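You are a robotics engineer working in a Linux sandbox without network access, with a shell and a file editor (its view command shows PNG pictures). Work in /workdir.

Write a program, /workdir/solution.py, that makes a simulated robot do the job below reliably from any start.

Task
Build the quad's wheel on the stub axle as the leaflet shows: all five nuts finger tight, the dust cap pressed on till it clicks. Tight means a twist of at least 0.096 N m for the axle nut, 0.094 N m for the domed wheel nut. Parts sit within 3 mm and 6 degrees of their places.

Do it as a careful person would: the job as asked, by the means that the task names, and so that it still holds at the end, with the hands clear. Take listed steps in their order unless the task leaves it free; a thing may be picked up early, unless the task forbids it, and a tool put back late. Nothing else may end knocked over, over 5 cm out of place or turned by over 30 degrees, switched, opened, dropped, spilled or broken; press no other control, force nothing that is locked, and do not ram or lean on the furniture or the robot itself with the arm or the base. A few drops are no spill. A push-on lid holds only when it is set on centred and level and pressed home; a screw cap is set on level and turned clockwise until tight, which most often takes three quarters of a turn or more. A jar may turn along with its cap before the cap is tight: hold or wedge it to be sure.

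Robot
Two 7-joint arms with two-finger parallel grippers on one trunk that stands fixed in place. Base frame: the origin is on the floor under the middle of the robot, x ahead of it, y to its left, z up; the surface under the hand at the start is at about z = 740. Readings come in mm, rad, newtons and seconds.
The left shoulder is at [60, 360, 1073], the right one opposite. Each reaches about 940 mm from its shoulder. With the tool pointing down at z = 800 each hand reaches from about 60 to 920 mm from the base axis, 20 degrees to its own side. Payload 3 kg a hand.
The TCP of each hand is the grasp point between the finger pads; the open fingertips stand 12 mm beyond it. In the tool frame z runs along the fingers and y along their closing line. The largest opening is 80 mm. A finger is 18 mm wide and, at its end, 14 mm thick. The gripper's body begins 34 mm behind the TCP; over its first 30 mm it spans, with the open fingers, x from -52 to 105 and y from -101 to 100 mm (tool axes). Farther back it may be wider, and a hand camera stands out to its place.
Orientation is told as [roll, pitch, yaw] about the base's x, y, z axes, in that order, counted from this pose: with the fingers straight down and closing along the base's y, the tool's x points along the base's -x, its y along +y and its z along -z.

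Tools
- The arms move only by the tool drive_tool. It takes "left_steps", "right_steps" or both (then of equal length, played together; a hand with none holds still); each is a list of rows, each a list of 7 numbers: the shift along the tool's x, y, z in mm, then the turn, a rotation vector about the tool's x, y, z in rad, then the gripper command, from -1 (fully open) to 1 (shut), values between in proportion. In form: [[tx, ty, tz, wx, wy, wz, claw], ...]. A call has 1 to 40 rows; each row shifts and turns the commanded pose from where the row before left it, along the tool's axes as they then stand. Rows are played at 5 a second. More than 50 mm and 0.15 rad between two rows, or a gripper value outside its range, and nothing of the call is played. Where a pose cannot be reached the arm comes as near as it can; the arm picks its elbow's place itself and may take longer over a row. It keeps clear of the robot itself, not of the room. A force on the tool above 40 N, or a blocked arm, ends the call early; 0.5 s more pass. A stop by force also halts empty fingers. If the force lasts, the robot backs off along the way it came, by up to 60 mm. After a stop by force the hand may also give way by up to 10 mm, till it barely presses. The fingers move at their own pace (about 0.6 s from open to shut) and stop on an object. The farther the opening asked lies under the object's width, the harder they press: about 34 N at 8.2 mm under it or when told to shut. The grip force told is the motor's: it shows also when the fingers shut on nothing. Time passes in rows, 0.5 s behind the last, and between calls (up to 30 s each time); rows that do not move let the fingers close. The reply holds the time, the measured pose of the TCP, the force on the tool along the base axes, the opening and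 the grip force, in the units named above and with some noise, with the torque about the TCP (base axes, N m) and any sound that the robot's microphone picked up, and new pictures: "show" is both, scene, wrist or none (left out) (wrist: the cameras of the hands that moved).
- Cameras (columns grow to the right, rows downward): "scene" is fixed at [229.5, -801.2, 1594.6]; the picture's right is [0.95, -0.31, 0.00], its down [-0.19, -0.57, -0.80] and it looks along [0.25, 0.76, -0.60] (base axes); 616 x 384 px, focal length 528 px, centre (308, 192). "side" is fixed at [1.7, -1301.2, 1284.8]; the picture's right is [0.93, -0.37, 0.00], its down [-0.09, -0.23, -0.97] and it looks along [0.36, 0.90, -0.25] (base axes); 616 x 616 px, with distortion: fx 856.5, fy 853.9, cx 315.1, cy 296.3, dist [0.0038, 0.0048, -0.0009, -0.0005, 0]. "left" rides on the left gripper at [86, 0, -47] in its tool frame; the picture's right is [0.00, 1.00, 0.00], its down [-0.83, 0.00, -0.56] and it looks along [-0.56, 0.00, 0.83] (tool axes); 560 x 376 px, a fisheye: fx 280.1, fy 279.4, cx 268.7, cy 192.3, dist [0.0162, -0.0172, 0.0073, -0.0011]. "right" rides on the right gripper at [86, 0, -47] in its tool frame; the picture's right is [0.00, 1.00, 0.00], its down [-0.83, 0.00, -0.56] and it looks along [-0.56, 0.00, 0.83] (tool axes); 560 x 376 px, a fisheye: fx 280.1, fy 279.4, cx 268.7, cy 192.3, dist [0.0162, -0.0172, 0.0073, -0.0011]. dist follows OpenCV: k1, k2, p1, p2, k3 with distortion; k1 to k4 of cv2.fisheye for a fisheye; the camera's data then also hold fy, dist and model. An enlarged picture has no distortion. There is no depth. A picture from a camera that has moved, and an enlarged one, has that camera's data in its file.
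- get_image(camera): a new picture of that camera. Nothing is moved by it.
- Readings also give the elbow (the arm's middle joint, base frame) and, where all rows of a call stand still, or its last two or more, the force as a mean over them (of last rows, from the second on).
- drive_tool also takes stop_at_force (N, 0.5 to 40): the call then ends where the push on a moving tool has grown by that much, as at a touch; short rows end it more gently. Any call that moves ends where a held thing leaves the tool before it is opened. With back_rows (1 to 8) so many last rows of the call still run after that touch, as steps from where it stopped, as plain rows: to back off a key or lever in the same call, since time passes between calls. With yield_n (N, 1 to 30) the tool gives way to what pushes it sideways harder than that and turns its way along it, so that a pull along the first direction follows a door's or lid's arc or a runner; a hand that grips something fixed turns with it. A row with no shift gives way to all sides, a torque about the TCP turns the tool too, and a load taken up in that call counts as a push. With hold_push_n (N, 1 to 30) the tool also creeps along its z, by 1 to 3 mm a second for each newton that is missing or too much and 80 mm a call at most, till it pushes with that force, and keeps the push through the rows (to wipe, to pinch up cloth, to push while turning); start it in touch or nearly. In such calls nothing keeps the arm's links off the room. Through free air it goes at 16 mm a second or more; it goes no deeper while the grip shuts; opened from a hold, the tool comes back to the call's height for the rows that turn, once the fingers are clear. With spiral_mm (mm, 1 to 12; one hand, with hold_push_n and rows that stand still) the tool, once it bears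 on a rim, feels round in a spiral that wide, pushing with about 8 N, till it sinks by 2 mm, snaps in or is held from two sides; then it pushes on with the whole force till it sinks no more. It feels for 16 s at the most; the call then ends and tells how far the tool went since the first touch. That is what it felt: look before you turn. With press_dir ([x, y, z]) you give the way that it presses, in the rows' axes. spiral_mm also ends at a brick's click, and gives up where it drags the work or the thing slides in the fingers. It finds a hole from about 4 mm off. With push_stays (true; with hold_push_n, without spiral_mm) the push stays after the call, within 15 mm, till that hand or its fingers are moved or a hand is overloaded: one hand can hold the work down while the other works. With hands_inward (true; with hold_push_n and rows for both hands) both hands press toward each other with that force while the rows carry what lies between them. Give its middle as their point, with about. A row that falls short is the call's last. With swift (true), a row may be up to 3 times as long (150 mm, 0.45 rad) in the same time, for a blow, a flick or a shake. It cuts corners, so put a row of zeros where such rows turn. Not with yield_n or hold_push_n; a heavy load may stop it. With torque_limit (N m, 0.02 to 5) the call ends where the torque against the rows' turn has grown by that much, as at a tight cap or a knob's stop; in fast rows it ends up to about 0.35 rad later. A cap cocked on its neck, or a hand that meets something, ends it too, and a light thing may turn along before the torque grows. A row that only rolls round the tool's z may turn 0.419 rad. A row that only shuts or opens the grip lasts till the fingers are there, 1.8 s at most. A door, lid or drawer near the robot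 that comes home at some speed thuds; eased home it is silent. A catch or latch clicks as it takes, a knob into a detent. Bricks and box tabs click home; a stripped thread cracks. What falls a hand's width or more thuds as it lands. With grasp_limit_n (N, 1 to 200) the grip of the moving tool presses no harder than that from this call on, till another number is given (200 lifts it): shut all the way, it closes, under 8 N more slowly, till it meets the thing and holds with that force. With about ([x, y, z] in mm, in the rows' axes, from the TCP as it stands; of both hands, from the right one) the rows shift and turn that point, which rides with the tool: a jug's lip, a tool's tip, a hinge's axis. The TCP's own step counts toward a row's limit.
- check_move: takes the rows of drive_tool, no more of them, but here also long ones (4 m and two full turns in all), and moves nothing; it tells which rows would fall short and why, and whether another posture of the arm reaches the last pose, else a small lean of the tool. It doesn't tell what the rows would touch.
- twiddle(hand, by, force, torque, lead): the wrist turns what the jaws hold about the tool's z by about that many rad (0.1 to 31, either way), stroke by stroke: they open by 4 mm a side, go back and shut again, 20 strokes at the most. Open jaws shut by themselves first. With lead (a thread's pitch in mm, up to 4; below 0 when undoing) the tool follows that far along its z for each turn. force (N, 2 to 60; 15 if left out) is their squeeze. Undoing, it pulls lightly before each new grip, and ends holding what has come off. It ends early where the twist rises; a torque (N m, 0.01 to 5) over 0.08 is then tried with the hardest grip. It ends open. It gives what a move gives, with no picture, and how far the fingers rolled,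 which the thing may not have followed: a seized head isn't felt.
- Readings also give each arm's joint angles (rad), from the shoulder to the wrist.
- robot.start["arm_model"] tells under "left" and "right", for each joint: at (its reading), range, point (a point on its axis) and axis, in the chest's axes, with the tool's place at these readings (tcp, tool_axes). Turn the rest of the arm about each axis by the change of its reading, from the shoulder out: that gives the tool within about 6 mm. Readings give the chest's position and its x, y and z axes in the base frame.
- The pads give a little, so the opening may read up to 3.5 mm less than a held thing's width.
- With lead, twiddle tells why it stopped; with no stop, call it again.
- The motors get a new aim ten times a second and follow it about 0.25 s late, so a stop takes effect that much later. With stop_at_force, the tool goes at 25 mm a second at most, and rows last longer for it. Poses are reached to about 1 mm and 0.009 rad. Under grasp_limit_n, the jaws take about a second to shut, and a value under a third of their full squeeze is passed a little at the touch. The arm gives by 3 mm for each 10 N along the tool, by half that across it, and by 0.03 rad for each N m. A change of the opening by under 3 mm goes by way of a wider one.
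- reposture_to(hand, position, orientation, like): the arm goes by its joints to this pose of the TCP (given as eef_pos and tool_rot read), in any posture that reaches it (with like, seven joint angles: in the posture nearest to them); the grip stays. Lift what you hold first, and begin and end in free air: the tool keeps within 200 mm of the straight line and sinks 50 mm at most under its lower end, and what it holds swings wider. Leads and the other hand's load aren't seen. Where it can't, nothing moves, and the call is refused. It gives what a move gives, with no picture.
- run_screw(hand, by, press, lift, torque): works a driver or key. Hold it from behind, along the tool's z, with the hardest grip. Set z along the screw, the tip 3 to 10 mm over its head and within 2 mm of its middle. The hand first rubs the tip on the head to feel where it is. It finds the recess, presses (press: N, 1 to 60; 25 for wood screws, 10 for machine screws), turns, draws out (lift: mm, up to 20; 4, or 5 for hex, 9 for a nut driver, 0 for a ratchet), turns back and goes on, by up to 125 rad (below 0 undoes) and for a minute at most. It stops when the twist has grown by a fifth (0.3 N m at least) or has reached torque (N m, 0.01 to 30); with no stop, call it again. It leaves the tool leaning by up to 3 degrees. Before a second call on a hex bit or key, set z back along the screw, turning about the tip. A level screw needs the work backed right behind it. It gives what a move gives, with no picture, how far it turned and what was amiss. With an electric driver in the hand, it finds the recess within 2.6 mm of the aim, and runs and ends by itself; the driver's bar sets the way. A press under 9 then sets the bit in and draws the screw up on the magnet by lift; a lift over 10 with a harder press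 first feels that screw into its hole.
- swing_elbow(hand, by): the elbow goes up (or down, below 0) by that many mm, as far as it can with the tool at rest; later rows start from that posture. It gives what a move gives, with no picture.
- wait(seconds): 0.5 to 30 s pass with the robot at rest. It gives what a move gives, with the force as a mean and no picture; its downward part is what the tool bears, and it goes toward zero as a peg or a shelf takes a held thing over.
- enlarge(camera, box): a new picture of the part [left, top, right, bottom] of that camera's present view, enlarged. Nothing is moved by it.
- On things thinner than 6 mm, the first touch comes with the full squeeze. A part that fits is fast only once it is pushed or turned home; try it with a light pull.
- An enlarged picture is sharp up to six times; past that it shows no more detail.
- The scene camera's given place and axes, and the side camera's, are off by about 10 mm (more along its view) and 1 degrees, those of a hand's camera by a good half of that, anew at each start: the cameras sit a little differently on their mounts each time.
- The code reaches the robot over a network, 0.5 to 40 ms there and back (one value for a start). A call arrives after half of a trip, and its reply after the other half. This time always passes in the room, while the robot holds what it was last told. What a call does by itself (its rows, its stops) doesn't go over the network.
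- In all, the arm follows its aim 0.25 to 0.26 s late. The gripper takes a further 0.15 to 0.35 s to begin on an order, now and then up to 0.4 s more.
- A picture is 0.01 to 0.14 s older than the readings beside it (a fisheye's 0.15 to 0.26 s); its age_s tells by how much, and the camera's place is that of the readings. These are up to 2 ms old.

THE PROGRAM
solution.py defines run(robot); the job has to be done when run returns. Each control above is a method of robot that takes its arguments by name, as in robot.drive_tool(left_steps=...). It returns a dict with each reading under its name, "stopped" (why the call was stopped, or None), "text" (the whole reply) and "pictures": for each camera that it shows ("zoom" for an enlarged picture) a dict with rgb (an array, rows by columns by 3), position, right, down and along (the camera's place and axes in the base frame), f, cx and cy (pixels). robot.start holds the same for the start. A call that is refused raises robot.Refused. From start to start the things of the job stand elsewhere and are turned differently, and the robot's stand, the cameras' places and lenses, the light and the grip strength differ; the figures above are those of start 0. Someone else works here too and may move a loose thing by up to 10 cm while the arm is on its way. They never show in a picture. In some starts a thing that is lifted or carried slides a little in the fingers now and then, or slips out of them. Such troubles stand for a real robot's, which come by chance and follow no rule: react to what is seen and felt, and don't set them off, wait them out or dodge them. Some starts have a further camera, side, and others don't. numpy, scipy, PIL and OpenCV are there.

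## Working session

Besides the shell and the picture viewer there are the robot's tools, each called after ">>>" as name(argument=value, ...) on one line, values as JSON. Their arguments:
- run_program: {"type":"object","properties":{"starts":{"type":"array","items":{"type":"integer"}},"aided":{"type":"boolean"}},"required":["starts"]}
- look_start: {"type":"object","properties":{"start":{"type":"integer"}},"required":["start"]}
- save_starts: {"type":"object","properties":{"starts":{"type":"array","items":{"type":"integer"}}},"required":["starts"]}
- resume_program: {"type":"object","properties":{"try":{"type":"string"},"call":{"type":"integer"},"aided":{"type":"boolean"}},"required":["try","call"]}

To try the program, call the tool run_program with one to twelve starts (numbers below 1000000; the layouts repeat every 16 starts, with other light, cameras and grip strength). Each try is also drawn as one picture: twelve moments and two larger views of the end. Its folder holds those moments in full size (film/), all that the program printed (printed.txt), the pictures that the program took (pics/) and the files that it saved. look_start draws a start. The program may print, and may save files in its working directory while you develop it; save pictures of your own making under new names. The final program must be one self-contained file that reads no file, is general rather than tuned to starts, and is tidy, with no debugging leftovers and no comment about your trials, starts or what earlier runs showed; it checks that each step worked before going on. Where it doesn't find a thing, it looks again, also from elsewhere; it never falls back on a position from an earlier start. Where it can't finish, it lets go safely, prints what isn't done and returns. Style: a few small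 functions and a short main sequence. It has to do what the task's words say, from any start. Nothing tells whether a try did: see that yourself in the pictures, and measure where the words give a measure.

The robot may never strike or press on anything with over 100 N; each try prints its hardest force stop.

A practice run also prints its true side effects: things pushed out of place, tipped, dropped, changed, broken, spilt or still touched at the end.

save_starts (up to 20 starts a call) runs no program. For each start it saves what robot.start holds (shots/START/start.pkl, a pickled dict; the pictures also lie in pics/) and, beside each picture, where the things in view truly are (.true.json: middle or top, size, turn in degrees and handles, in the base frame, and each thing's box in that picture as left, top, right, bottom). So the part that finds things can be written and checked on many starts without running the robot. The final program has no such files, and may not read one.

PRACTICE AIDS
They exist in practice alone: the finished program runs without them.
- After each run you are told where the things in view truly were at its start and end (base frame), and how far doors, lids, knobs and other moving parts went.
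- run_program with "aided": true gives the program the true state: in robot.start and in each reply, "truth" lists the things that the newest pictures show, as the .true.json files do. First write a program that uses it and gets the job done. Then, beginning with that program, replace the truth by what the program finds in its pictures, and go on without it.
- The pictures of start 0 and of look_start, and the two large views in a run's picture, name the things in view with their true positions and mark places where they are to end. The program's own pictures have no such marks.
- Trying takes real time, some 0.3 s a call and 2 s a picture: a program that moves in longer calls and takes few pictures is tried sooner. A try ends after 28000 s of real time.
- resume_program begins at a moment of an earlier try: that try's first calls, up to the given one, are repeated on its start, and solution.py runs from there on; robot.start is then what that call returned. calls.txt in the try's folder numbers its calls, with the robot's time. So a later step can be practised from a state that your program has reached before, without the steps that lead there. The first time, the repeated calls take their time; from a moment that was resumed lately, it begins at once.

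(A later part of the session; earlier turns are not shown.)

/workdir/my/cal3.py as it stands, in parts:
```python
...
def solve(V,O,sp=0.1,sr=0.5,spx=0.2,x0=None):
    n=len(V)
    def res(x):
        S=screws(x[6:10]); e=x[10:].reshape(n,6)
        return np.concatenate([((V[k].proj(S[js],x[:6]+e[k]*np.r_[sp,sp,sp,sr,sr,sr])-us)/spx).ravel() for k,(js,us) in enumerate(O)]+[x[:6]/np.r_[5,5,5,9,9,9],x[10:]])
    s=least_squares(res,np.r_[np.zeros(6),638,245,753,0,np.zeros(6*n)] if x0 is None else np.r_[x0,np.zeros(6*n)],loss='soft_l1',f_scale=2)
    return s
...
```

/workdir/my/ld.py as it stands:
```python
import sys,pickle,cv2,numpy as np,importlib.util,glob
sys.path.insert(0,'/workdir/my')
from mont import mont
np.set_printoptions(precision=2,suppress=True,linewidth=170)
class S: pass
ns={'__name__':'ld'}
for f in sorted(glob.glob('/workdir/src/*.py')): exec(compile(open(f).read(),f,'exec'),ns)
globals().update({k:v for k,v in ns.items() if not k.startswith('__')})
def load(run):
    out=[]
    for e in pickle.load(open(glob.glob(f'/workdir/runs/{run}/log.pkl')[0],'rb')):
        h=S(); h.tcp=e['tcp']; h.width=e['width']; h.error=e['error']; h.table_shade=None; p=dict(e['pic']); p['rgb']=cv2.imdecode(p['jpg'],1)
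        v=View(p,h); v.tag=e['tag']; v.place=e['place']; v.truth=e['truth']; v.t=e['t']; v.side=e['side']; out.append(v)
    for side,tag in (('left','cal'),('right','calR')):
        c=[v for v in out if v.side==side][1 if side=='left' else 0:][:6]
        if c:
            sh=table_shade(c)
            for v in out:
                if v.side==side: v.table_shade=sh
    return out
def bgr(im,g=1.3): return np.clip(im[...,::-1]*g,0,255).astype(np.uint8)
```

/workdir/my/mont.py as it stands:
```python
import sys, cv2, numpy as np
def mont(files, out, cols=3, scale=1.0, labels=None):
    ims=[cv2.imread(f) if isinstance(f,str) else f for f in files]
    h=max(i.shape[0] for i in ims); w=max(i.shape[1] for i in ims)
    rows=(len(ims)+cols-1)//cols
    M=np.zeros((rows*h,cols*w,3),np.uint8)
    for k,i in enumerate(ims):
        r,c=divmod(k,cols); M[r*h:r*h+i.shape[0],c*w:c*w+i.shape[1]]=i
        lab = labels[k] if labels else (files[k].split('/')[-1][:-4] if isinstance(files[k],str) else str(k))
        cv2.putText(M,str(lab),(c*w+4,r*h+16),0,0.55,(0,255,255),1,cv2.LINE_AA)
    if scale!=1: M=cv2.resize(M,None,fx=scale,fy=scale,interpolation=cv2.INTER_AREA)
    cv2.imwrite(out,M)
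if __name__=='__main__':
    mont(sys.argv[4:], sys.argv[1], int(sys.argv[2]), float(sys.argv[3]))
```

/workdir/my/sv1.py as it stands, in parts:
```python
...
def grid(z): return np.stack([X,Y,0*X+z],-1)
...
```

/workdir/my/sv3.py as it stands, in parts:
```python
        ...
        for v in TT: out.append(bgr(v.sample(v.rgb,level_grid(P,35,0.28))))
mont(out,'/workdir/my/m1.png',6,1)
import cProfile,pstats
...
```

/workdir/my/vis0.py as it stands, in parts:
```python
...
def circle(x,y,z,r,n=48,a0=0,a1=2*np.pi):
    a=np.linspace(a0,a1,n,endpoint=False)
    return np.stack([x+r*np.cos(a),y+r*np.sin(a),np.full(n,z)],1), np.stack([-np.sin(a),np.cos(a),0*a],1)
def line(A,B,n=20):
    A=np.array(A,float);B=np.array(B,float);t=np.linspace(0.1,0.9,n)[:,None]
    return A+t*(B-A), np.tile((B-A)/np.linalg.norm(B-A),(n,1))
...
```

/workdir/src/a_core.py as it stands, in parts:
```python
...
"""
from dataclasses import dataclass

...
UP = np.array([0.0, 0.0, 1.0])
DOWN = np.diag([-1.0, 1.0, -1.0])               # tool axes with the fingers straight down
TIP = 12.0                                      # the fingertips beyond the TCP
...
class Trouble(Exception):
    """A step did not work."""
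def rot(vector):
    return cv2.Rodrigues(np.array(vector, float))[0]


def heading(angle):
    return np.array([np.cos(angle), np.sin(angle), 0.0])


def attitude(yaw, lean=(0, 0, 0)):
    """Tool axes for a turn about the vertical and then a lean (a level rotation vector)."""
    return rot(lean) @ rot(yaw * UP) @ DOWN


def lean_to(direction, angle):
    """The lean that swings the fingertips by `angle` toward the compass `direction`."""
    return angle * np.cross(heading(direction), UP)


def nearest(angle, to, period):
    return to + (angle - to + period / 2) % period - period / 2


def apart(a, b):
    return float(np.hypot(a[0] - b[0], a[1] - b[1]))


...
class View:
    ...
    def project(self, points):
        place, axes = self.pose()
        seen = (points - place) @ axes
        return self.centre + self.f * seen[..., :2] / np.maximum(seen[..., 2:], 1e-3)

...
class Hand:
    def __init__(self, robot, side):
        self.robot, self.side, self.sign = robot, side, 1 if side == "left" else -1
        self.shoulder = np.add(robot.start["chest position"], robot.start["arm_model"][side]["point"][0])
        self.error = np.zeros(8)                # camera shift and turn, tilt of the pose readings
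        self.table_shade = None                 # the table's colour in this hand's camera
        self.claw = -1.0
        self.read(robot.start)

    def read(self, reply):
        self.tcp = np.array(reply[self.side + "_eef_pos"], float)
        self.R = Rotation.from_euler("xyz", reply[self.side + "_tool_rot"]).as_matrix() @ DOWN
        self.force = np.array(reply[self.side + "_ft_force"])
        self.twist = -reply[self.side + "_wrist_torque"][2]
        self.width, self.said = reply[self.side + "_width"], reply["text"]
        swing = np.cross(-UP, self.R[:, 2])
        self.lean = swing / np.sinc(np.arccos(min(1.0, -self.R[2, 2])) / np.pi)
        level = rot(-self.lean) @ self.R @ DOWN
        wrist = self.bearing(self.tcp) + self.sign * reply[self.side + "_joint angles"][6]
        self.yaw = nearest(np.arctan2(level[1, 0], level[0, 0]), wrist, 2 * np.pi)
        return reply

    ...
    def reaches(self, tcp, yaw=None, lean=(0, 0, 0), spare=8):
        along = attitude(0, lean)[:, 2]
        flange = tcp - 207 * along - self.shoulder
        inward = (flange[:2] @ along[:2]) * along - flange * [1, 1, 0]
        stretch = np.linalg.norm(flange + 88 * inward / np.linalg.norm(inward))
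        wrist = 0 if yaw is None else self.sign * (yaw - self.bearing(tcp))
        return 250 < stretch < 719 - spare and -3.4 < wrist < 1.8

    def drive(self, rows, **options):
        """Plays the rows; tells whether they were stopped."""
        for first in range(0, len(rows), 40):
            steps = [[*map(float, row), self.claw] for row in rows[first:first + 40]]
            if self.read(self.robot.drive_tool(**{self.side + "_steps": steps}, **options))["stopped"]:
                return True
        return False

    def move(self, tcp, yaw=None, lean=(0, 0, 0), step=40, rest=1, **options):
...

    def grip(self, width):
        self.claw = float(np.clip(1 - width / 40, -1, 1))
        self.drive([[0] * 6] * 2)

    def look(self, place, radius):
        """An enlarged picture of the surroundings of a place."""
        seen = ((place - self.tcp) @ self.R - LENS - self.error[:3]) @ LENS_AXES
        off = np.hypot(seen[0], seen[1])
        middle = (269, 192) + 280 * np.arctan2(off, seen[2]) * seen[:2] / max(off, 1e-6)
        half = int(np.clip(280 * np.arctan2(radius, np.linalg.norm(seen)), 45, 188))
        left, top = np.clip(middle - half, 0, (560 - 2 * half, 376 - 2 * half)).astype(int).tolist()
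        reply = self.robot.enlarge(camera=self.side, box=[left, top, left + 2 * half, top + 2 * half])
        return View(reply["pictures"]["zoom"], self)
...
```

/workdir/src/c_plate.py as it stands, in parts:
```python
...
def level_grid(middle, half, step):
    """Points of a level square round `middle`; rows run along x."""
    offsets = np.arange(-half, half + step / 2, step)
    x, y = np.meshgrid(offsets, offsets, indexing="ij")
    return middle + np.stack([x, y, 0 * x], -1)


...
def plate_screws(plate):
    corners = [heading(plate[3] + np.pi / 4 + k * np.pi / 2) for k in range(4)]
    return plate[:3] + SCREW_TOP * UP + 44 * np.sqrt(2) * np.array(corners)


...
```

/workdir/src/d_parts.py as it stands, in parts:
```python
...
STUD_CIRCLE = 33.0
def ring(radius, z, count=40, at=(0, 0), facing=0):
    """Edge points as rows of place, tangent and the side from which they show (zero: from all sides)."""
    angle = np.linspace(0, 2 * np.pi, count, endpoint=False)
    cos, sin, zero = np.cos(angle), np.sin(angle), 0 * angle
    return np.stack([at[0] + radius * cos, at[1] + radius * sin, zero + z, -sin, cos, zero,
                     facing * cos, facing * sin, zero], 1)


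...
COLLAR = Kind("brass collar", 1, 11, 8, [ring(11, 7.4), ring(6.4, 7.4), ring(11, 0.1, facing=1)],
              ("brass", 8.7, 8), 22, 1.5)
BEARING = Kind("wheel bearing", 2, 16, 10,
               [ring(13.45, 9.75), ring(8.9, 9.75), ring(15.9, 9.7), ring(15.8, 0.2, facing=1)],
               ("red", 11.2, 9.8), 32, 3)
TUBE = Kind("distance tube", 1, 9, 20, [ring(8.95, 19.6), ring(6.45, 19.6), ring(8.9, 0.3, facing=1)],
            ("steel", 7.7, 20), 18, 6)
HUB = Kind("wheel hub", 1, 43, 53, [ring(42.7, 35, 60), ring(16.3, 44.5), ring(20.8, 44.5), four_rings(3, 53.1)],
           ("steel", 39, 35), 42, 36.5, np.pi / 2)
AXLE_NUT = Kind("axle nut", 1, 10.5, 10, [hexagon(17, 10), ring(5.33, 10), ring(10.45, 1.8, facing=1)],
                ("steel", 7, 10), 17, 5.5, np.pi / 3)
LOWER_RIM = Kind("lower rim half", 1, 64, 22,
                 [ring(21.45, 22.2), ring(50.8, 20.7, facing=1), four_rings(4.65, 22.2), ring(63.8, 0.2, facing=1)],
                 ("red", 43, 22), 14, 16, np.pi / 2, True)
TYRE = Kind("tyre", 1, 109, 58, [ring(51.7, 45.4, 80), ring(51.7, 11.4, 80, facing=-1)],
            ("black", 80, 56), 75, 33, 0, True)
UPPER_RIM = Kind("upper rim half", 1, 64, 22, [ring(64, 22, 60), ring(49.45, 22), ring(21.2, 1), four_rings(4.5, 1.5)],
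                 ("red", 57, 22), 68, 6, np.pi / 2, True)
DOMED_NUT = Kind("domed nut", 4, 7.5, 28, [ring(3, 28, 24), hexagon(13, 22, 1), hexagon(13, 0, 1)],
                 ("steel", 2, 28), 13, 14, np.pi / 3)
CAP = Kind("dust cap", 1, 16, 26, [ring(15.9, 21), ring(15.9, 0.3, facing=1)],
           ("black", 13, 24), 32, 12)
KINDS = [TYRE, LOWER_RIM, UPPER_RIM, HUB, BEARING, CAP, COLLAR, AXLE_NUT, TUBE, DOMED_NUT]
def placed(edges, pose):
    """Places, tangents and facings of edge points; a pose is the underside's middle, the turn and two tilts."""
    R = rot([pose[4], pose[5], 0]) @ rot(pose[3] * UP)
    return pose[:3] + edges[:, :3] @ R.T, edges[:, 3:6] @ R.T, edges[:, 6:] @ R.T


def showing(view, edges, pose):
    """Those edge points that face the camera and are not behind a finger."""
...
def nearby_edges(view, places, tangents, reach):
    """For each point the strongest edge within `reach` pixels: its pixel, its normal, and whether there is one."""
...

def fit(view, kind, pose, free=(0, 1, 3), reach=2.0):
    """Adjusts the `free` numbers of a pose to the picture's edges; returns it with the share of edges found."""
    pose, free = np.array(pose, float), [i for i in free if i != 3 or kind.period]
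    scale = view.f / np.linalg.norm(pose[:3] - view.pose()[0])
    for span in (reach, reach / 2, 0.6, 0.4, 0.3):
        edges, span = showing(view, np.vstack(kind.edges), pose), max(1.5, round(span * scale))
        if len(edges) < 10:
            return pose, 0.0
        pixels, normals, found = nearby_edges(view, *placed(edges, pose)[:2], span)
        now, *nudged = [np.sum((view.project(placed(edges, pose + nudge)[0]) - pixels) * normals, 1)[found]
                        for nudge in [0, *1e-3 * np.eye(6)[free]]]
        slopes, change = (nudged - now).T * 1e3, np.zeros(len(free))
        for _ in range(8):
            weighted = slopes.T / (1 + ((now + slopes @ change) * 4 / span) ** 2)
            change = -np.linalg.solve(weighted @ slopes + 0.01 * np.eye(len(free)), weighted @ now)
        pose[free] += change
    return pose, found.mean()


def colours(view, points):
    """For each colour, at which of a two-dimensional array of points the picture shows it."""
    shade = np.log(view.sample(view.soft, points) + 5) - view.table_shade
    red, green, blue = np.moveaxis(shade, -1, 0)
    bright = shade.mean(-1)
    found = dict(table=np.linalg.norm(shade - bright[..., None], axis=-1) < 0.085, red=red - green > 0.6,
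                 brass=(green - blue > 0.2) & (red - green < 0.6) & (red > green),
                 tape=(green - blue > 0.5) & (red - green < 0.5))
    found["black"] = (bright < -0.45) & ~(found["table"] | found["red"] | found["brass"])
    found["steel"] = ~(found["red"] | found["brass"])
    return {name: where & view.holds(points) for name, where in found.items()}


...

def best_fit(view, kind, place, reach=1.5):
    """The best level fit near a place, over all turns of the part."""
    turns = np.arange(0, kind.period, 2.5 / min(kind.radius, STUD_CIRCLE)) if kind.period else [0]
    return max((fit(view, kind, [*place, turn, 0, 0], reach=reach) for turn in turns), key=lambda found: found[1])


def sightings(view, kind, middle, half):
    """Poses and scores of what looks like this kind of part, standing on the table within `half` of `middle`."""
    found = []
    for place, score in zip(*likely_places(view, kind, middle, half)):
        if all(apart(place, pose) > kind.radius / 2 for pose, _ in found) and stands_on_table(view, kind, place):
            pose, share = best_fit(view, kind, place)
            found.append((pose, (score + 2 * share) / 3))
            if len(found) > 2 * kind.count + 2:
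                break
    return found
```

View /workdir/start0/pics/000_scene.png

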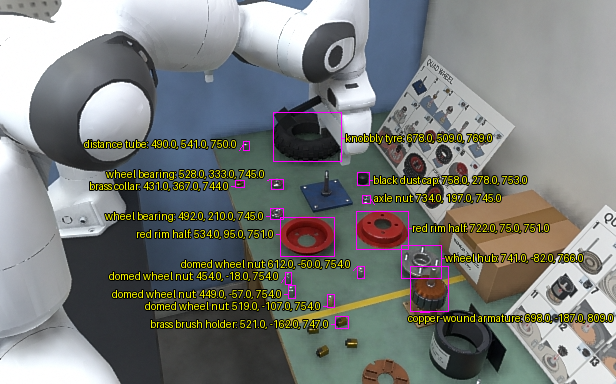

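```bash
cd /workdir; ls shots/0 shots/0/pics; python3 - <<'E'
import json,glob
d=json.load(open(glob.glob('shots/0/pics/*scene*.true.json')[0]))
print(json.dumps(d)[:1500])
E
ls my; cat my/t8.py my/t9.py
```

```text
shots/0:
pics
start.pkl

shots/0/pics:
000_left.json
000_left.png
000_left.true.json
000_right.json
000_right.png
000_right.true.json
000_scene.json
000_scene.png
000_scene.true.json
000_side.json
000_side.png
000_side.true.json
{"time_s": 0.0, "things": [{"name": "brass collar", "centre": [431.0, 367.0, 744.0], "size": [21.0, 22.0, 8.0], "yaw": 159.0, "tilt": 0, "foot_top_z": [740.0, 748.0], "box": [235, 180, 244, 187]}, {"name": "distance tube", "centre": [490.0, 541.0, 750.0], "size": [17.0, 18.0, 20.0], "yaw": -158.0, "tilt": 0, "foot_top_z": [740.0, 760.0], "box": [243, 141, 249, 150]}, {"name": "wheel bearing", "centre": [492.0, 210.0, 745.0], "size": [31.0, 31.0, 10.0], "yaw": -63.0, "tilt": 0, "foot_top_z": [740.0, 750.0], "box": [270, 208, 283, 219]}, {"name": "wheel bearing", "centre": [528.0, 333.0, 745.0], "size": [31.0, 31.0, 10.0], "yaw": 34.0, "tilt": 0, "foot_top_z": [740.0, 750.0], "box": [271, 179, 283, 189]}, {"name": "wheel hub", "centre": [741.0, -82.0, 766.0], "size": [83.0, 83.0, 53.0], "yaw": 13.0, "tilt": 0, "foot_top_z": [740.0, 793.0], "box": [401, 245, 441, 278]}, {"name": "red rim half", "centre": [722.0, 75.0, 751.0], "size": [126.0, 126.0, 22.0], "yaw": -69.0, "tilt": 180, "foot_top_z": [740.0, 762.0], "box": [356, 211, 408, 249]}, {"name": "red rim half", "centre": [534.0, 95.0, 751.0], "size": [126.0, 126.0, 22.0], "yaw": 162.0, "tilt": 0, "foot_top_z": [740.0, 762.0], "box": [280, 217, 334, 256]}, {"name": "knobbly tyre", "centre": [678.0, 509.0, 769.0], "size": [212.0, 212.0, 58.0], "yaw": -23.0, "tilt": 0, "foot_top_z": [740.0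, 798.0], "box": [273, 112, 341, 161]}, {"name": "axle nut", "centre": [734.0, 197.0, 745.0], "size": [19.0, 20.0, 10.0], "yaw": -86.0, "tilt
cal0.py
cal1.py
cal2.py
cal3.pkl
cal3.py
cal4.py
cal5.py
cal_full.npy
cal_s0.npy
cl.py
core1.py
dev.py
geo.py
geo2.py
geo3.py
ld.py
lib0.py
m1.png
m2.png
mont.py
show1.py
steps1.py
sv1.py
sv2.py
sv3.py
sv4.py
t1.py
t10.py
t11.py
t2.py
t3.py
t4.py
t5.py
t6.py
t7.py
t8.py
t9.py
vis0.py
def run(robot):
    L,Rr,A=setup(robot)
    Rr.move([500,-300,1050], ori())
    T=robot.start["truth"]
    jobs=[]
    for t in T:
        c=np.array(t["centre"])
        if "rim" in t["name"]: jobs.append(("disc",c,17,0,22) if t["tilt"]>90 else ("dish",c,6,58,80))
        if "tyre" in t["name"]: jobs.append(("tyre",c,33,60,80))
    for name,c,tip,w0,w1 in jobs:
        if np.hypot(c[0]-60,c[1]-360)>790: print("skip",name); continue
        R=ori(0)
        L.grip(w0); L.move([*c[:2],900],R); L.move([*c[:2],740+tip+12+30],R); L.move([*c[:2],740+tip+12],R,step=5,stop_at_force=8)
        L.show(name+" in"); L.grip(w1); L.drive([[0]*6+[L.claw]]*4); L.show("spread")
        L.move(L.p+[0,0,10],step=3); L.move(L.p+[0,0,50],step=15,settle=4); L.show("lifted")
        L.look(L.p-[0,0,20],80,name); print(tr(L.truth,"tyre" if name=="tyre" else "rim"))
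        p=L.p.copy(); L.move(p+[-40,0,0]); L.move(p,settle=4); L.show("shaken")
        L.look(L.p-[0,0,20],80,name); print(tr(L.truth,"tyre" if name=="tyre" else "rim"))
        L.move(L.p-[0,0,50],step=15,stop_at_force=20); L.down(12); L.show("down"); L.grip(w0); L.move([*L.p[:2],900])
    pickle.dump(L.log,open("log.pkl","wb"))
def run(robot):
    robot=_Spy(robot)
    L,Rr=Hand(robot,"left"),Hand(robot,"right")
    Rr.move([450,-420,1080],0)
    TAG[0]="survey"
    for x,y,yaw in ((520,370,0),(520,150,0),(520,-60,0),(760,-60,-np.pi),(760,150,-np.pi),(760,370,-np.pi)):
        P=np.array([x,y,740.])
        ok=L.point_camera(P,350,yaw,LENS_PITCH); L.look(P,400)
        print(ok,L.tcp,robot.t)
    dump()
```

```bash
cd /workdir; cat > my/lay.py <<'E'
import json,glob,numpy as np,pickle
from PIL import Image,ImageDraw
ims=[]
for s in range(16):
    th={}
    for f in glob.glob(f'shots/{s}/pics/*.true.json'):
        for t in json.load(open(f))['things']:
            th[(t['name'],round(t['centre'][0]),round(t['centre'][1]))]=t
    st=pickle.load(open(f'shots/{s}/start.pkl','rb'))
    sh=np.add(st['chest position'],st['arm_model']['left']['point'][0]); shr=np.add(st['chest position'],st['arm_model']['right']['point'][0])
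    print(s,'sh',sh.round(),len(th),[ (k[0][:14],k[1],k[2]) for k in th if 'axle' in k[0] and 'nut' not in k[0]])
    im=Image.new('RGB',(400,400),'white'); d=ImageDraw.Draw(im)
    P=lambda x,y:(200-(y-150)*0.33,390-(x-250)*0.33*1.0-100)
    for k,t in th.items():
        r=max(t['size'][:2])/2*0.33; u,v=P(k[1],k[2]); d.ellipse([u-r,v-r,u+r,v+r],outline='red' if 'rim' in k[0] else 'black'); 
        nm=k[0].split()[-1][:4]; 
        if 'rim' in k[0]: nm='LO' if t['tilt']>90 else 'UP'
        d.text((u+r,v-5),nm,fill='blue')
    for c,R in ((sh,690),(sh,790),(shr,690),(shr,790)):
        u,v=P(*c[:2]); r=R*0.33; d.ellipse([u-r,v-r,u+r,v+r],outline='green')
    d.text((2,2),str(s),fill='black'); ims.append(im)
M=Image.new('RGB',(1600,1200),'white')
for i,im in enumerate(ims): M.paste(im.crop((0,0,400,300)),((i%4)*400,(i//4)*300))
M.save('my/m2.png')
E
python3 my/lay.py
```

```text
0 sh [  60.  360. 1073.] 16 []
1 sh [  60.  360. 1073.] 0 []
2 sh [  60.  360. 1073.] 16 []
3 sh [  60.  360. 1073.] 16 []
4 sh [  60.  360. 1073.] 16 []
5 sh [  60.  360. 1073.] 16 []
6 sh [  60.  360. 1073.] 0 []
7 sh [  60.  360. 1073.] 16 []
8 sh [  60.  360. 1073.] 16 []
9 sh [  60.  360. 1073.] 0 []
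10 sh [  60.  360. 1073.] 16 []
11 sh [  60.  360. 1073.] 16 []
12 sh [  60.  360. 1073.] 0 []
13 sh [  60.  360. 1073.] 16 []
14 sh [  60.  360. 1073.] 0 []
15 sh [  60.  360. 1073.] 16 []
```

View /workdir/my/m2.png

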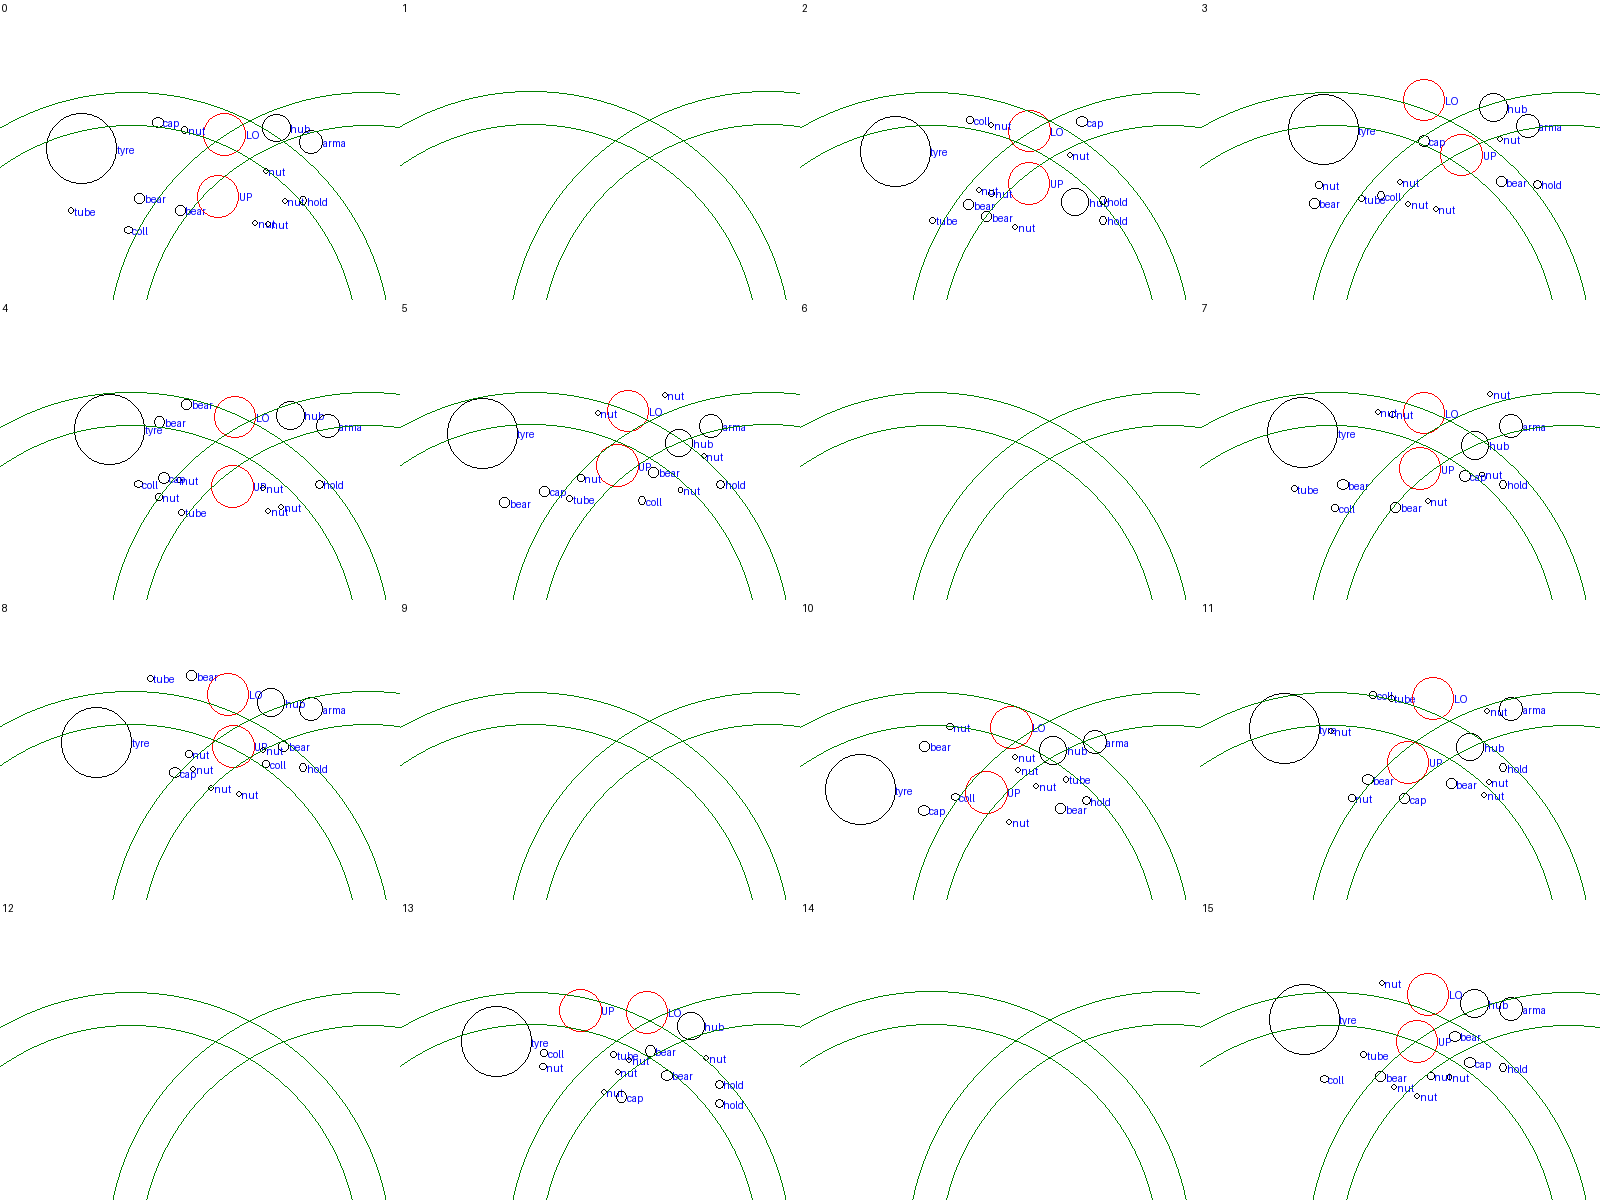

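```bash
cd /workdir; python3 - <<'E'
import re
p='src/a_core.py'; s=open(p).read()
s=s.replace('''        self.claw = -1.0
        self.read(robot.start)
''','''        self.home = np.array([360.0, 420.0, 1090.0] if side == "left" else [450.0, -420.0, 1080.0])
        self.claw, self.load = -1.0, None
        self.read(robot.start)
''')
s=s.replace('''        self.width, self.said = reply[self.side + "_width"], reply["text"]
''','''        self.width, self.joints = reply[self.side + "_width"], np.array(reply[self.side + "_joint angles"])
        self.said = reply["text"]
''')
s=s.replace('''self.sign * reply[self.side + "_joint angles"][6]''','''self.sign * self.joints[6]''')
s=s.replace('''            if self.read(self.robot.drive_tool(**{self.side + "_steps": steps}, **options))["stopped"]:
                return True
        return False
''','''            stopped = self.read(self.robot.drive_tool(**{self.side + "_steps": steps}, **options))["stopped"]
            if self.load and abs(self.width - self.load.width) > 3:
                raise Trouble(f"the {self.load.kind.name} slipped out of the fingers")
            if stopped:
                return True
        return False
''')
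s=s.replace('''    def grip(self, width):
        self.claw = float(np.clip(1 - width / 40, -1, 1))
        self.drive([[0] * 6] * 2)
''','''    def grip(self, width):
        self.claw, self.load = float(np.clip(1 - width / 40, -1, 1)), None
        self.drive([[0] * 6] * 2)

    def straighten(self):
        """Brings a strayed elbow back into the arm's upright plane, away from the wall."""
        if abs(self.joints[2]) > 0.3:
            like = self.joints * [0, 1, 0, 1, 0, 1, 1] - [self.sign * self.bearing(self.tcp), 0, 0, 0, 0, 0, 0]
            angles = Rotation.from_matrix(self.R @ DOWN).as_euler("xyz")
            self.read(self.robot.reposture_to(hand=self.side, position=self.tcp.tolist(),
                                              orientation=angles.tolist(), like=like.tolist()))
''')
open(p,'w').write(s)

p='src/d_parts.py'; s=open(p).read()
a=s.index('def fit(view'); b=s.index('def colours')
s=s[:a]+'''def edge_misses(view, kind, pose, free, reach):
    """Pixels from the part's edges to the picture's, their slopes by the `free` numbers, and the edges sought."""
    edges = showing(view, np.vstack(kind.edges), pose)
    span = max(1.5, round(reach * view.f / np.linalg.norm(pose[:3] - view.pose()[0])))
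    if len(edges) < 10:
        return np.zeros(0), np.zeros((0, len(free))), 10
    pixels, normals, found = nearby_edges(view, *placed(edges, pose)[:2], span)
    now, *nudged = [np.sum((view.project(placed(edges, pose + nudge)[0]) - pixels) * normals, 1)[found] / span
                    for nudge in [0, *1e-3 * np.eye(6)[free]]]
    return now, (nudged - now).T * 1e3, len(edges)


def fit(views, kind, pose, free=(0, 1, 3), reach=2.0):
    """Adjusts the `free` numbers of a pose to the pictures' edges; returns it with the share of edges found."""
    pose, free = np.array(pose, float), [i for i in free if i != 3 or kind.period]
    for span in (reach, reach / 2, 0.6, 0.4, 0.3):
        misses, slopes, sought = zip(*(edge_misses(view, kind, pose, free, span) for view in views))
        misses, slopes, change = np.concatenate(misses), np.vstack(slopes), np.zeros(len(free))
        for _ in range(8):
            weighted = slopes.T / (1 + (4 * (misses + slopes @ change)) ** 2)
            change = -np.linalg.solve(weighted @ slopes + 0.003 * np.eye(len(free)), weighted @ misses)
        pose[free] += change
    return pose, len(misses) / sum(sought)


'''+s[b:]
s=s.replace('''def best_fit(view, kind, place, reach=1.5):''','''def best_fit(views, kind, place, **options):''')
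s=s.replace('''    return max((fit(view, kind, [*place, turn, 0, 0], reach=reach) for turn in turns), key=lambda found: found[1])''','''    return max((fit(views, kind, [*place, turn, 0, 0], **options) for turn in turns), key=lambda found: found[1])''')
s=s.replace('best_fit(view, kind, place)\n','best_fit([view], kind, place, reach=1.5)\n')
s=s.replace("tape=(green - blue > 0.5)","tape=(green - blue > 0.35)")
open(p,'w').write(s)
E
cat > src/e_bench.py <<'E'

# ---------------------------------------------------------------- the bench: what lies where, and where a hand fits

CELL = 3.0                                      # the grain of the bench's map
BARE_AXLE, WITH_HUB, WITH_RIM, WITH_TYRE = (14, 84), (43, 84), (64, 84), (109, 95)     # radius and height
LEANS = (0, 0.12, -0.12, 0.25, -0.25, 0.38, -0.38, 0.5, -0.5, 0.6, -0.6)


@dataclass(eq=False)
class Part:
    kind: Kind
    pose: np.ndarray


@dataclass
class Grasp:
    hand: Hand
    tcp: np.ndarray
    yaw: float
    lean: np.ndarray
    width: float                                # the opening at which the fingers meet the part
    gap: float = 0.0                            # to the nearest thing in the way

    def moved(self, pose, to):
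        """The same grasp on the part at another pose."""
        turn = rot((to[3] - pose[3]) * UP)
        return Grasp(self.hand, to[:3] + turn @ (self.tcp - pose[:3]), self.yaw + to[3] - pose[3],
                     turn @ self.lean, self.width)


def opening(kind, width):
    """How far the fingers are open on their way to a part."""
    return max(0, width - 14) if kind.inside else width + 12


@lru_cache
def hand_outline(*widths):
    """Points on the gripper's body, the camera, the wrist and the fingers at these openings, in tool axes."""
    def block(xs, ys, zs):
        return [(x, y, z) for x in xs for y in ys for z in zs]

    def pair(*ys):
        return [side * (width / 2 + y) for y in ys for side in (-1, 1) for width in widths]

    palm = np.linspace(-101, 101, 21)
    body = (block((-19, 19), palm, (-34,)) + block((-28, 28), palm[::4], (-110,))
            + block((-52, -30), (-17, 0, 17), (-47, -84)) + block((96,), (-13, 13), (-49,))
            + block((77, 110), (-13, 13), (-66,)) + [*ring(46, -113, 12)[:, :3], *ring(60, -200, 12)[:, :3]])
    fingers = (block((-9, 0, 9), pair(0, 7, 14), (TIP, 4, -5)) + block((-10, 10), pair(10, 21), (-15,))
               + block((-10, 10), pair(27), (-25,)))
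    return np.array(body), np.array(fingers)


def studs(pose):
    return [pose[:3] + STUD_CIRCLE * heading(pose[3] + k * np.pi / 2) for k in range(4)]


class Bench:
    def __init__(self, left, right, plate):
        self.left, self.right, self.plate, self.axle = left, right, plate, plate[:3]
        self.due = {kind: kind.count for kind in KINDS}     # how many are still to be fitted
        self.parts = []                                     # the loose ones
        self.wheel, self.hub = BARE_AXLE, None              # what stands on the plate, and the hub's pose there
        self.surveys = 0
        self.grid = level_grid(self.axle + [30, -90, 0], 540, CELL)

    def missing(self, kind):
        return self.due[kind] - sum(part.kind is kind for part in self.parts)

    def take_stock(self, views):
        """Lists the loose parts that the views show, the best matches first; bare steel is the least telling."""
        found = [(score + 0.1 * (kind.colour[0] != "steel"), Part(kind, pose))
                 for kind in KINDS if self.due[kind] for wide, tile, middle in views
                 for pose, score in sightings(wide if kind.radius > 40 else tile, kind, middle, 135) if score > 0.66]
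        self.parts = []
        for score, part in sorted(found, key=lambda match: -match[0]):
            kind, pose = part.kind, part.pose
            on_plate = abs((pose[:3] - self.axle) @ rot(self.plate[3] * UP)).max() < 54 + kind.radius / 2
            taken = any(apart(pose, other.pose) < kind.radius + other.kind.radius - 4 for other in self.parts)
            if self.missing(kind) and not (on_plate or taken or apart(pose, self.axle) < self.wheel[0]):
                self.parts.append(part)

    def map_floor(self, views):
        """Notes how far each spot is from low and from tall foreign things, and from the bare table's end."""
        bare = np.zeros(self.grid.shape[:2], bool)
        for wide, _, _ in views:
            seen = colours(wide, self.grid)
            bare |= seen["table"] | ndimage.binary_dilation(ndimage.binary_opening(seen["tape"], np.ones((17, 1))))
        for place, radius in [(self.axle, max(76, self.wheel[0]))] + [(p.pose, p.kind.radius) for p in self.parts]:
            bare |= np.linalg.norm(self.grid[..., :2] - place[:2], axis=2) < radius + 8
        bare = areas(ndimage.binary_opening(~ndimage.binary_opening(~bare, np.ones((3, 3))), np.ones((4, 4)))) > 8000
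        things = ~bare & ~((np.cumsum(bare, 0) == 0) & (bare.sum(0) > 30))      # before the table is free air
        tall = areas(things) > 1200
        self.from_tall, self.from_low, self.from_edge = (
            ndimage.distance_transform_edt(~where, CELL) for where in (tall, things & ~tall, ~bare))

    def lookup(self, distances, points):
        cells = (points[..., :2] - self.grid[0, 0, :2]) / CELL
        return ndimage.map_coordinates(distances, np.moveaxis(cells, -1, 0), order=1, mode="nearest")

    def posts(self, without=(), wheel=None):
        """The known things as upright cylinders: x, y, radius, height."""
        posts = [(*self.axle[:2], *(wheel or self.wheel)), (*self.axle[:2], 60, 13)]
        posts += [(*screw[:2], 14, 14) for screw in plate_screws(self.plate)]
        return posts + [(*p.pose[:2], p.kind.radius, p.kind.height) for p in self.parts if p not in without]

    def gaps(self, points, posts):
        """How far points are from everything but the table top."""
        x, y, radius, top = np.array(posts).T
        z = points[..., 2] - self.axle[2]
        level = np.hypot(points[..., :1] - x, points[..., 1:2] - y) - radius
        return np.min([np.maximum(level, z[..., None] - top).min(-1),
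                       self.lookup(self.from_tall, points) + np.maximum(0, z - 140),
                       np.maximum(self.lookup(self.from_low, points), z - 25)], 0)

    def room(self, grasp, kind, posts):
        """The hand's least distance from anything in this grasp; none if it is out of reach."""
        if not grasp.hand.reaches(grasp.tcp, grasp.yaw, grasp.lean):
            return -np.inf
        R = attitude(grasp.yaw, grasp.lean)
        body, fingers = (grasp.tcp + points @ R.T for points in hand_outline(opening(kind, grasp.width), grasp.width))
        return min(self.gaps(np.vstack([body, fingers]), posts).min(), body[:, 2].min() - self.axle[2] - 5)

    def grasp(self, hand, kind, pose, posts, leans=(0,)):
        """The roomiest way for this hand to take a part at a pose, leaning and turning as little as it can."""
        bearing, choices = hand.bearing(pose), []
        for yaw in nearest(pose[3], bearing, np.pi / 36) + np.arange(-40, 41) * np.pi / 36:
            squared = kind.period and kind is not LOWER_RIM     # fingers on the flats, or between the studs
            askew = abs(nearest(yaw - pose[3] - kind.period / 2, 0, kind.period)) if squared else 0
            for tilt in leans if askew < 0.28 else ():
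                by_studs = kind is HUB and tilt != 0            # the boss is too low for leaning fingers
                middle = pose[:3] - by_studs * np.sign(tilt) * STUD_CIRCLE / np.sqrt(2) * heading(yaw)
                lean = lean_to(yaw, tilt)
                tcp = middle + (kind.tips + 9 * abs(np.sin(tilt))) * UP - TIP * attitude(yaw, lean)[:, 2]
                grasp = Grasp(hand, tcp, yaw, lean, 54.7 if by_studs else kind.width)
                grasp.gap = self.room(grasp, kind, posts)
                effort = abs(tilt) * (8 + 15 * abs(np.sin(yaw - bearing))) + 0.6 * abs(yaw - bearing + 0.3 * hand.sign)
                choices.append((min(grasp.gap, 12) - effort - 15 * askew, grasp))
        return max(choices, key=lambda choice: choice[0])[1]

    def wheel_by(self, kind):
        """The most that can stand on the plate when it is this kind's turn."""
        return max(self.wheel, WITH_TYRE if kind in (UPPER_RIM, DOMED_NUT, CAP) else WITH_HUB)

    def free_spot(self, part, grasp):
        """A pose where this grasp can set the part down, and the left hand take it upright when its turn comes."""
        kind, spots = part.kind, self.grid[::3, ::3].reshape(-1, 3)
        posts = self.posts([part], self.wheel_by(kind))
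        clear = np.minimum(self.gaps(spots, posts), self.lookup(self.from_edge, spots) - 15) - kind.radius
        worth = np.minimum(clear, 15 if kind.inside else 45) - 0.03 * np.linalg.norm(spots - part.pose[:3], axis=1)
        for spot in spots[clear > 5][np.argsort(-worth[clear > 5])]:
            turn = grasp.hand.bearing(spot) - grasp.hand.bearing(part.pose)
            pose = np.r_[spot, part.pose[3] + turn, 0, 0]
            if (self.left.reaches(spot + kind.tips * UP, spare=25) and apart(spot, part.pose) > 40
                    and self.room(grasp.moved(part.pose, pose), kind, self.posts([part])) > 6
                    and self.grasp(self.left, kind, pose, posts).gap > 9):
                return pose
        raise Trouble(f"there is no free spot for the {kind.name}")


def areas(mask):
    """For each cell of a map, the area of the patch that it belongs to."""
    patches, _ = ndimage.label(mask)
    return np.bincount(patches.ravel())[patches] * mask * CELL ** 2
E
sed -i 's/^from dataclasses import dataclass$/from dataclasses import dataclass\nfrom functools import lru_cache/' src/a_core.py
cat > my/sv4.py <<'E'
import sys,time; sys.path.insert(0,'/workdir/my')
from ld import *
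class R: start=pickle.load(open('/workdir/shots/0/start.pkl','rb'))
L,Rh=Hand(R,'left'),Hand(R,'right'); out=[]
for run in sys.argv[1:]:
    V=load(run); t=time.time(); T=[v for v in V if v.tag=='tile'][:8]; W=[v for v in V if v.tag=='wide'][:8]
    A=np.mean([v.place for v in T],0)+[0,70,0]
    b=Bench(L,Rh,np.r_[A,0]); views=[(w,v,v.place) for w,v in zip(W,T)]
    b.take_stock(views); b.map_floor(views); print(run,A,'time',round(time.time()-t,1),'missing',[k.name for k in KINDS if b.missing(k)])
    im=np.zeros(b.from_low.shape+(3,),np.uint8); im[b.from_edge>0]=(60,120,60); im[b.from_low==0]=(0,200,255); im[b.from_tall==0]=(60,60,200); im=cv2.resize(im,None,fx=1.1,fy=1.1,interpolation=0)
    px=lambda p:tuple(int(c) for c in ((p[:2]-b.grid[0,0,:2])/CELL*1.1)[::-1])
    for p in b.parts: cv2.circle(im,px(p.pose),int(p.kind.radius/CELL*1.1),(255,255,255),1)
    cv2.circle(im,px(A),40,(255,200,0),1)
    out.append(im); t=time.time()
    order=[COLLAR,BEARING,TUBE,HUB,AXLE_NUT,LOWER_RIM,TYRE,UPPER_RIM,DOMED_NUT,CAP]
    for p in sorted(b.parts,key=lambda p:order.index(p.kind)):
        g=b.grasp(L,p.kind,p.pose,b.posts([p],b.wheel_by(p.kind))); s=''
        if g.gap<5:
            G=[b.grasp(h,p.kind,p.pose,b.posts([p]),LEANS) for h in (L,Rh)]
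            for q in G: s+=f" | {q.hand.side} gap {q.gap:.1f} tilt {np.linalg.norm(q.lean):.2f} rel {q.yaw-q.hand.bearing(p.pose):.2f}"
            q=max(G,key=lambda q:min(q.gap,10)-15*np.linalg.norm(q.lean))
            try: f=b.free_spot(p,q); cv2.circle(im,px(f),int(p.kind.radius/CELL*1.1),(0,255,255),1); cv2.line(im,px(f),px(p.pose),(0,255,255))
            except Trouble as e: f=np.zeros(2); print(e)
            print('   ',p.kind.name,p.pose[:2].round(),round(g.gap,1),s,f[:2].round())
        b.parts.remove(p)
    print('    plan time',round(time.time()-t,1))
mont(out,'/workdir/my/m1.png',4,1)
E
python3 my/sv4.py 016_start1 016_start6 016_start12 016_start14
```

```text
016_start1 [537.95 245.4  739.75] time 25.2 missing []
    domed nut [697. -63.] 0.0  | left gap 9.6 tilt 0.50 rel 0.15 | right gap 0.0 tilt 0.00 rel 0.18 [658. -52.]
    domed nut [425. 192.] -20.0  | left gap 14.5 tilt 0.00 rel -1.23 | right gap 14.5 tilt 0.00 rel 0.50 [370. 191.]
    dust cap [429. 152.] -16.6  | left gap 25.0 tilt 0.00 rel -0.27 | right gap 44.0 tilt 0.00 rel 0.28 [397. 128.]
    plan time 3.3
016_start6 [737.73 295.23 739.8 ] time 25.7 missing []
    wheel hub [828. -22.] -inf  | left gap 16.0 tilt 0.38 rel -0.13 | right gap 16.0 tilt 0.38 rel -1.01 [750.   7.]
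    lower rim half [860. 124.] -inf  | left gap 32.1 tilt 0.25 rel 0.01 | right gap -inf tilt 0.00 rel -3.52 [804. 151.]
    domed nut [689. 199.] -23.2  | left gap 24.0 tilt 0.00 rel -1.29 | right gap 13.5 tilt 0.38 rel -0.18 [660. 142.]
    dust cap [866. 263.] -inf  | left gap 17.4 tilt 0.12 rel 0.21 | right gap -inf tilt 0.00 rel -3.45 [795. 133.]
    plan time 2.1
016_start12 [588.12 295.09 739.94] time 22.8 missing []
    upper rim half [519. 145.] 2.0  | left gap 24.0 tilt 0.00 rel 0.45 | right gap 34.5 tilt 0.00 rel 0.75 [510. 106.]
    domed nut [742. -37.] 0.0  | left gap 0.0 tilt 0.00 rel -0.03 | right gap 7.7 tilt 0.38 rel -0.13 [708.  61.]
    domed nut [486. 236.] -20.0  | left gap 37.0 tilt 0.00 rel 0.52 | right gap 18.7 tilt 0.00 rel 0.34 [438. 214.]
    dust cap [693. 320.] -22.0  | left gap 24.5 tilt 0.00 rel -0.29 | right gap -inf tilt 0.00 rel -3.53 [690. 439.]
    plan time 2.8
016_start14 [737.85 295.22 739.85] time 21.4 missing []
    distance tube [882. 279.] -inf  | left gap 11.8 tilt 0.25 rel -0.25 | right gap -inf tilt 0.00 rel -3.45 [696. 178.]
    wheel hub [833.  -9.] -inf  | left gap 9.3 tilt 0.60 rel 0.13 | right gap 0.0 tilt 0.25 rel -0.48 [741. -11.]
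    domed nut [616. 319.] -20.0  | left gap 25.5 tilt 0.00 rel -0.81 | right gap 9.7 tilt 0.60 rel 0.33 [570. 322.]
    dust cap [630. 264.] -22.0  | left gap 24.8 tilt 0.00 rel -0.27 | right gap 17.4 tilt 0.38 rel 0.04 [579. 232.]
    plan time 2.0
```

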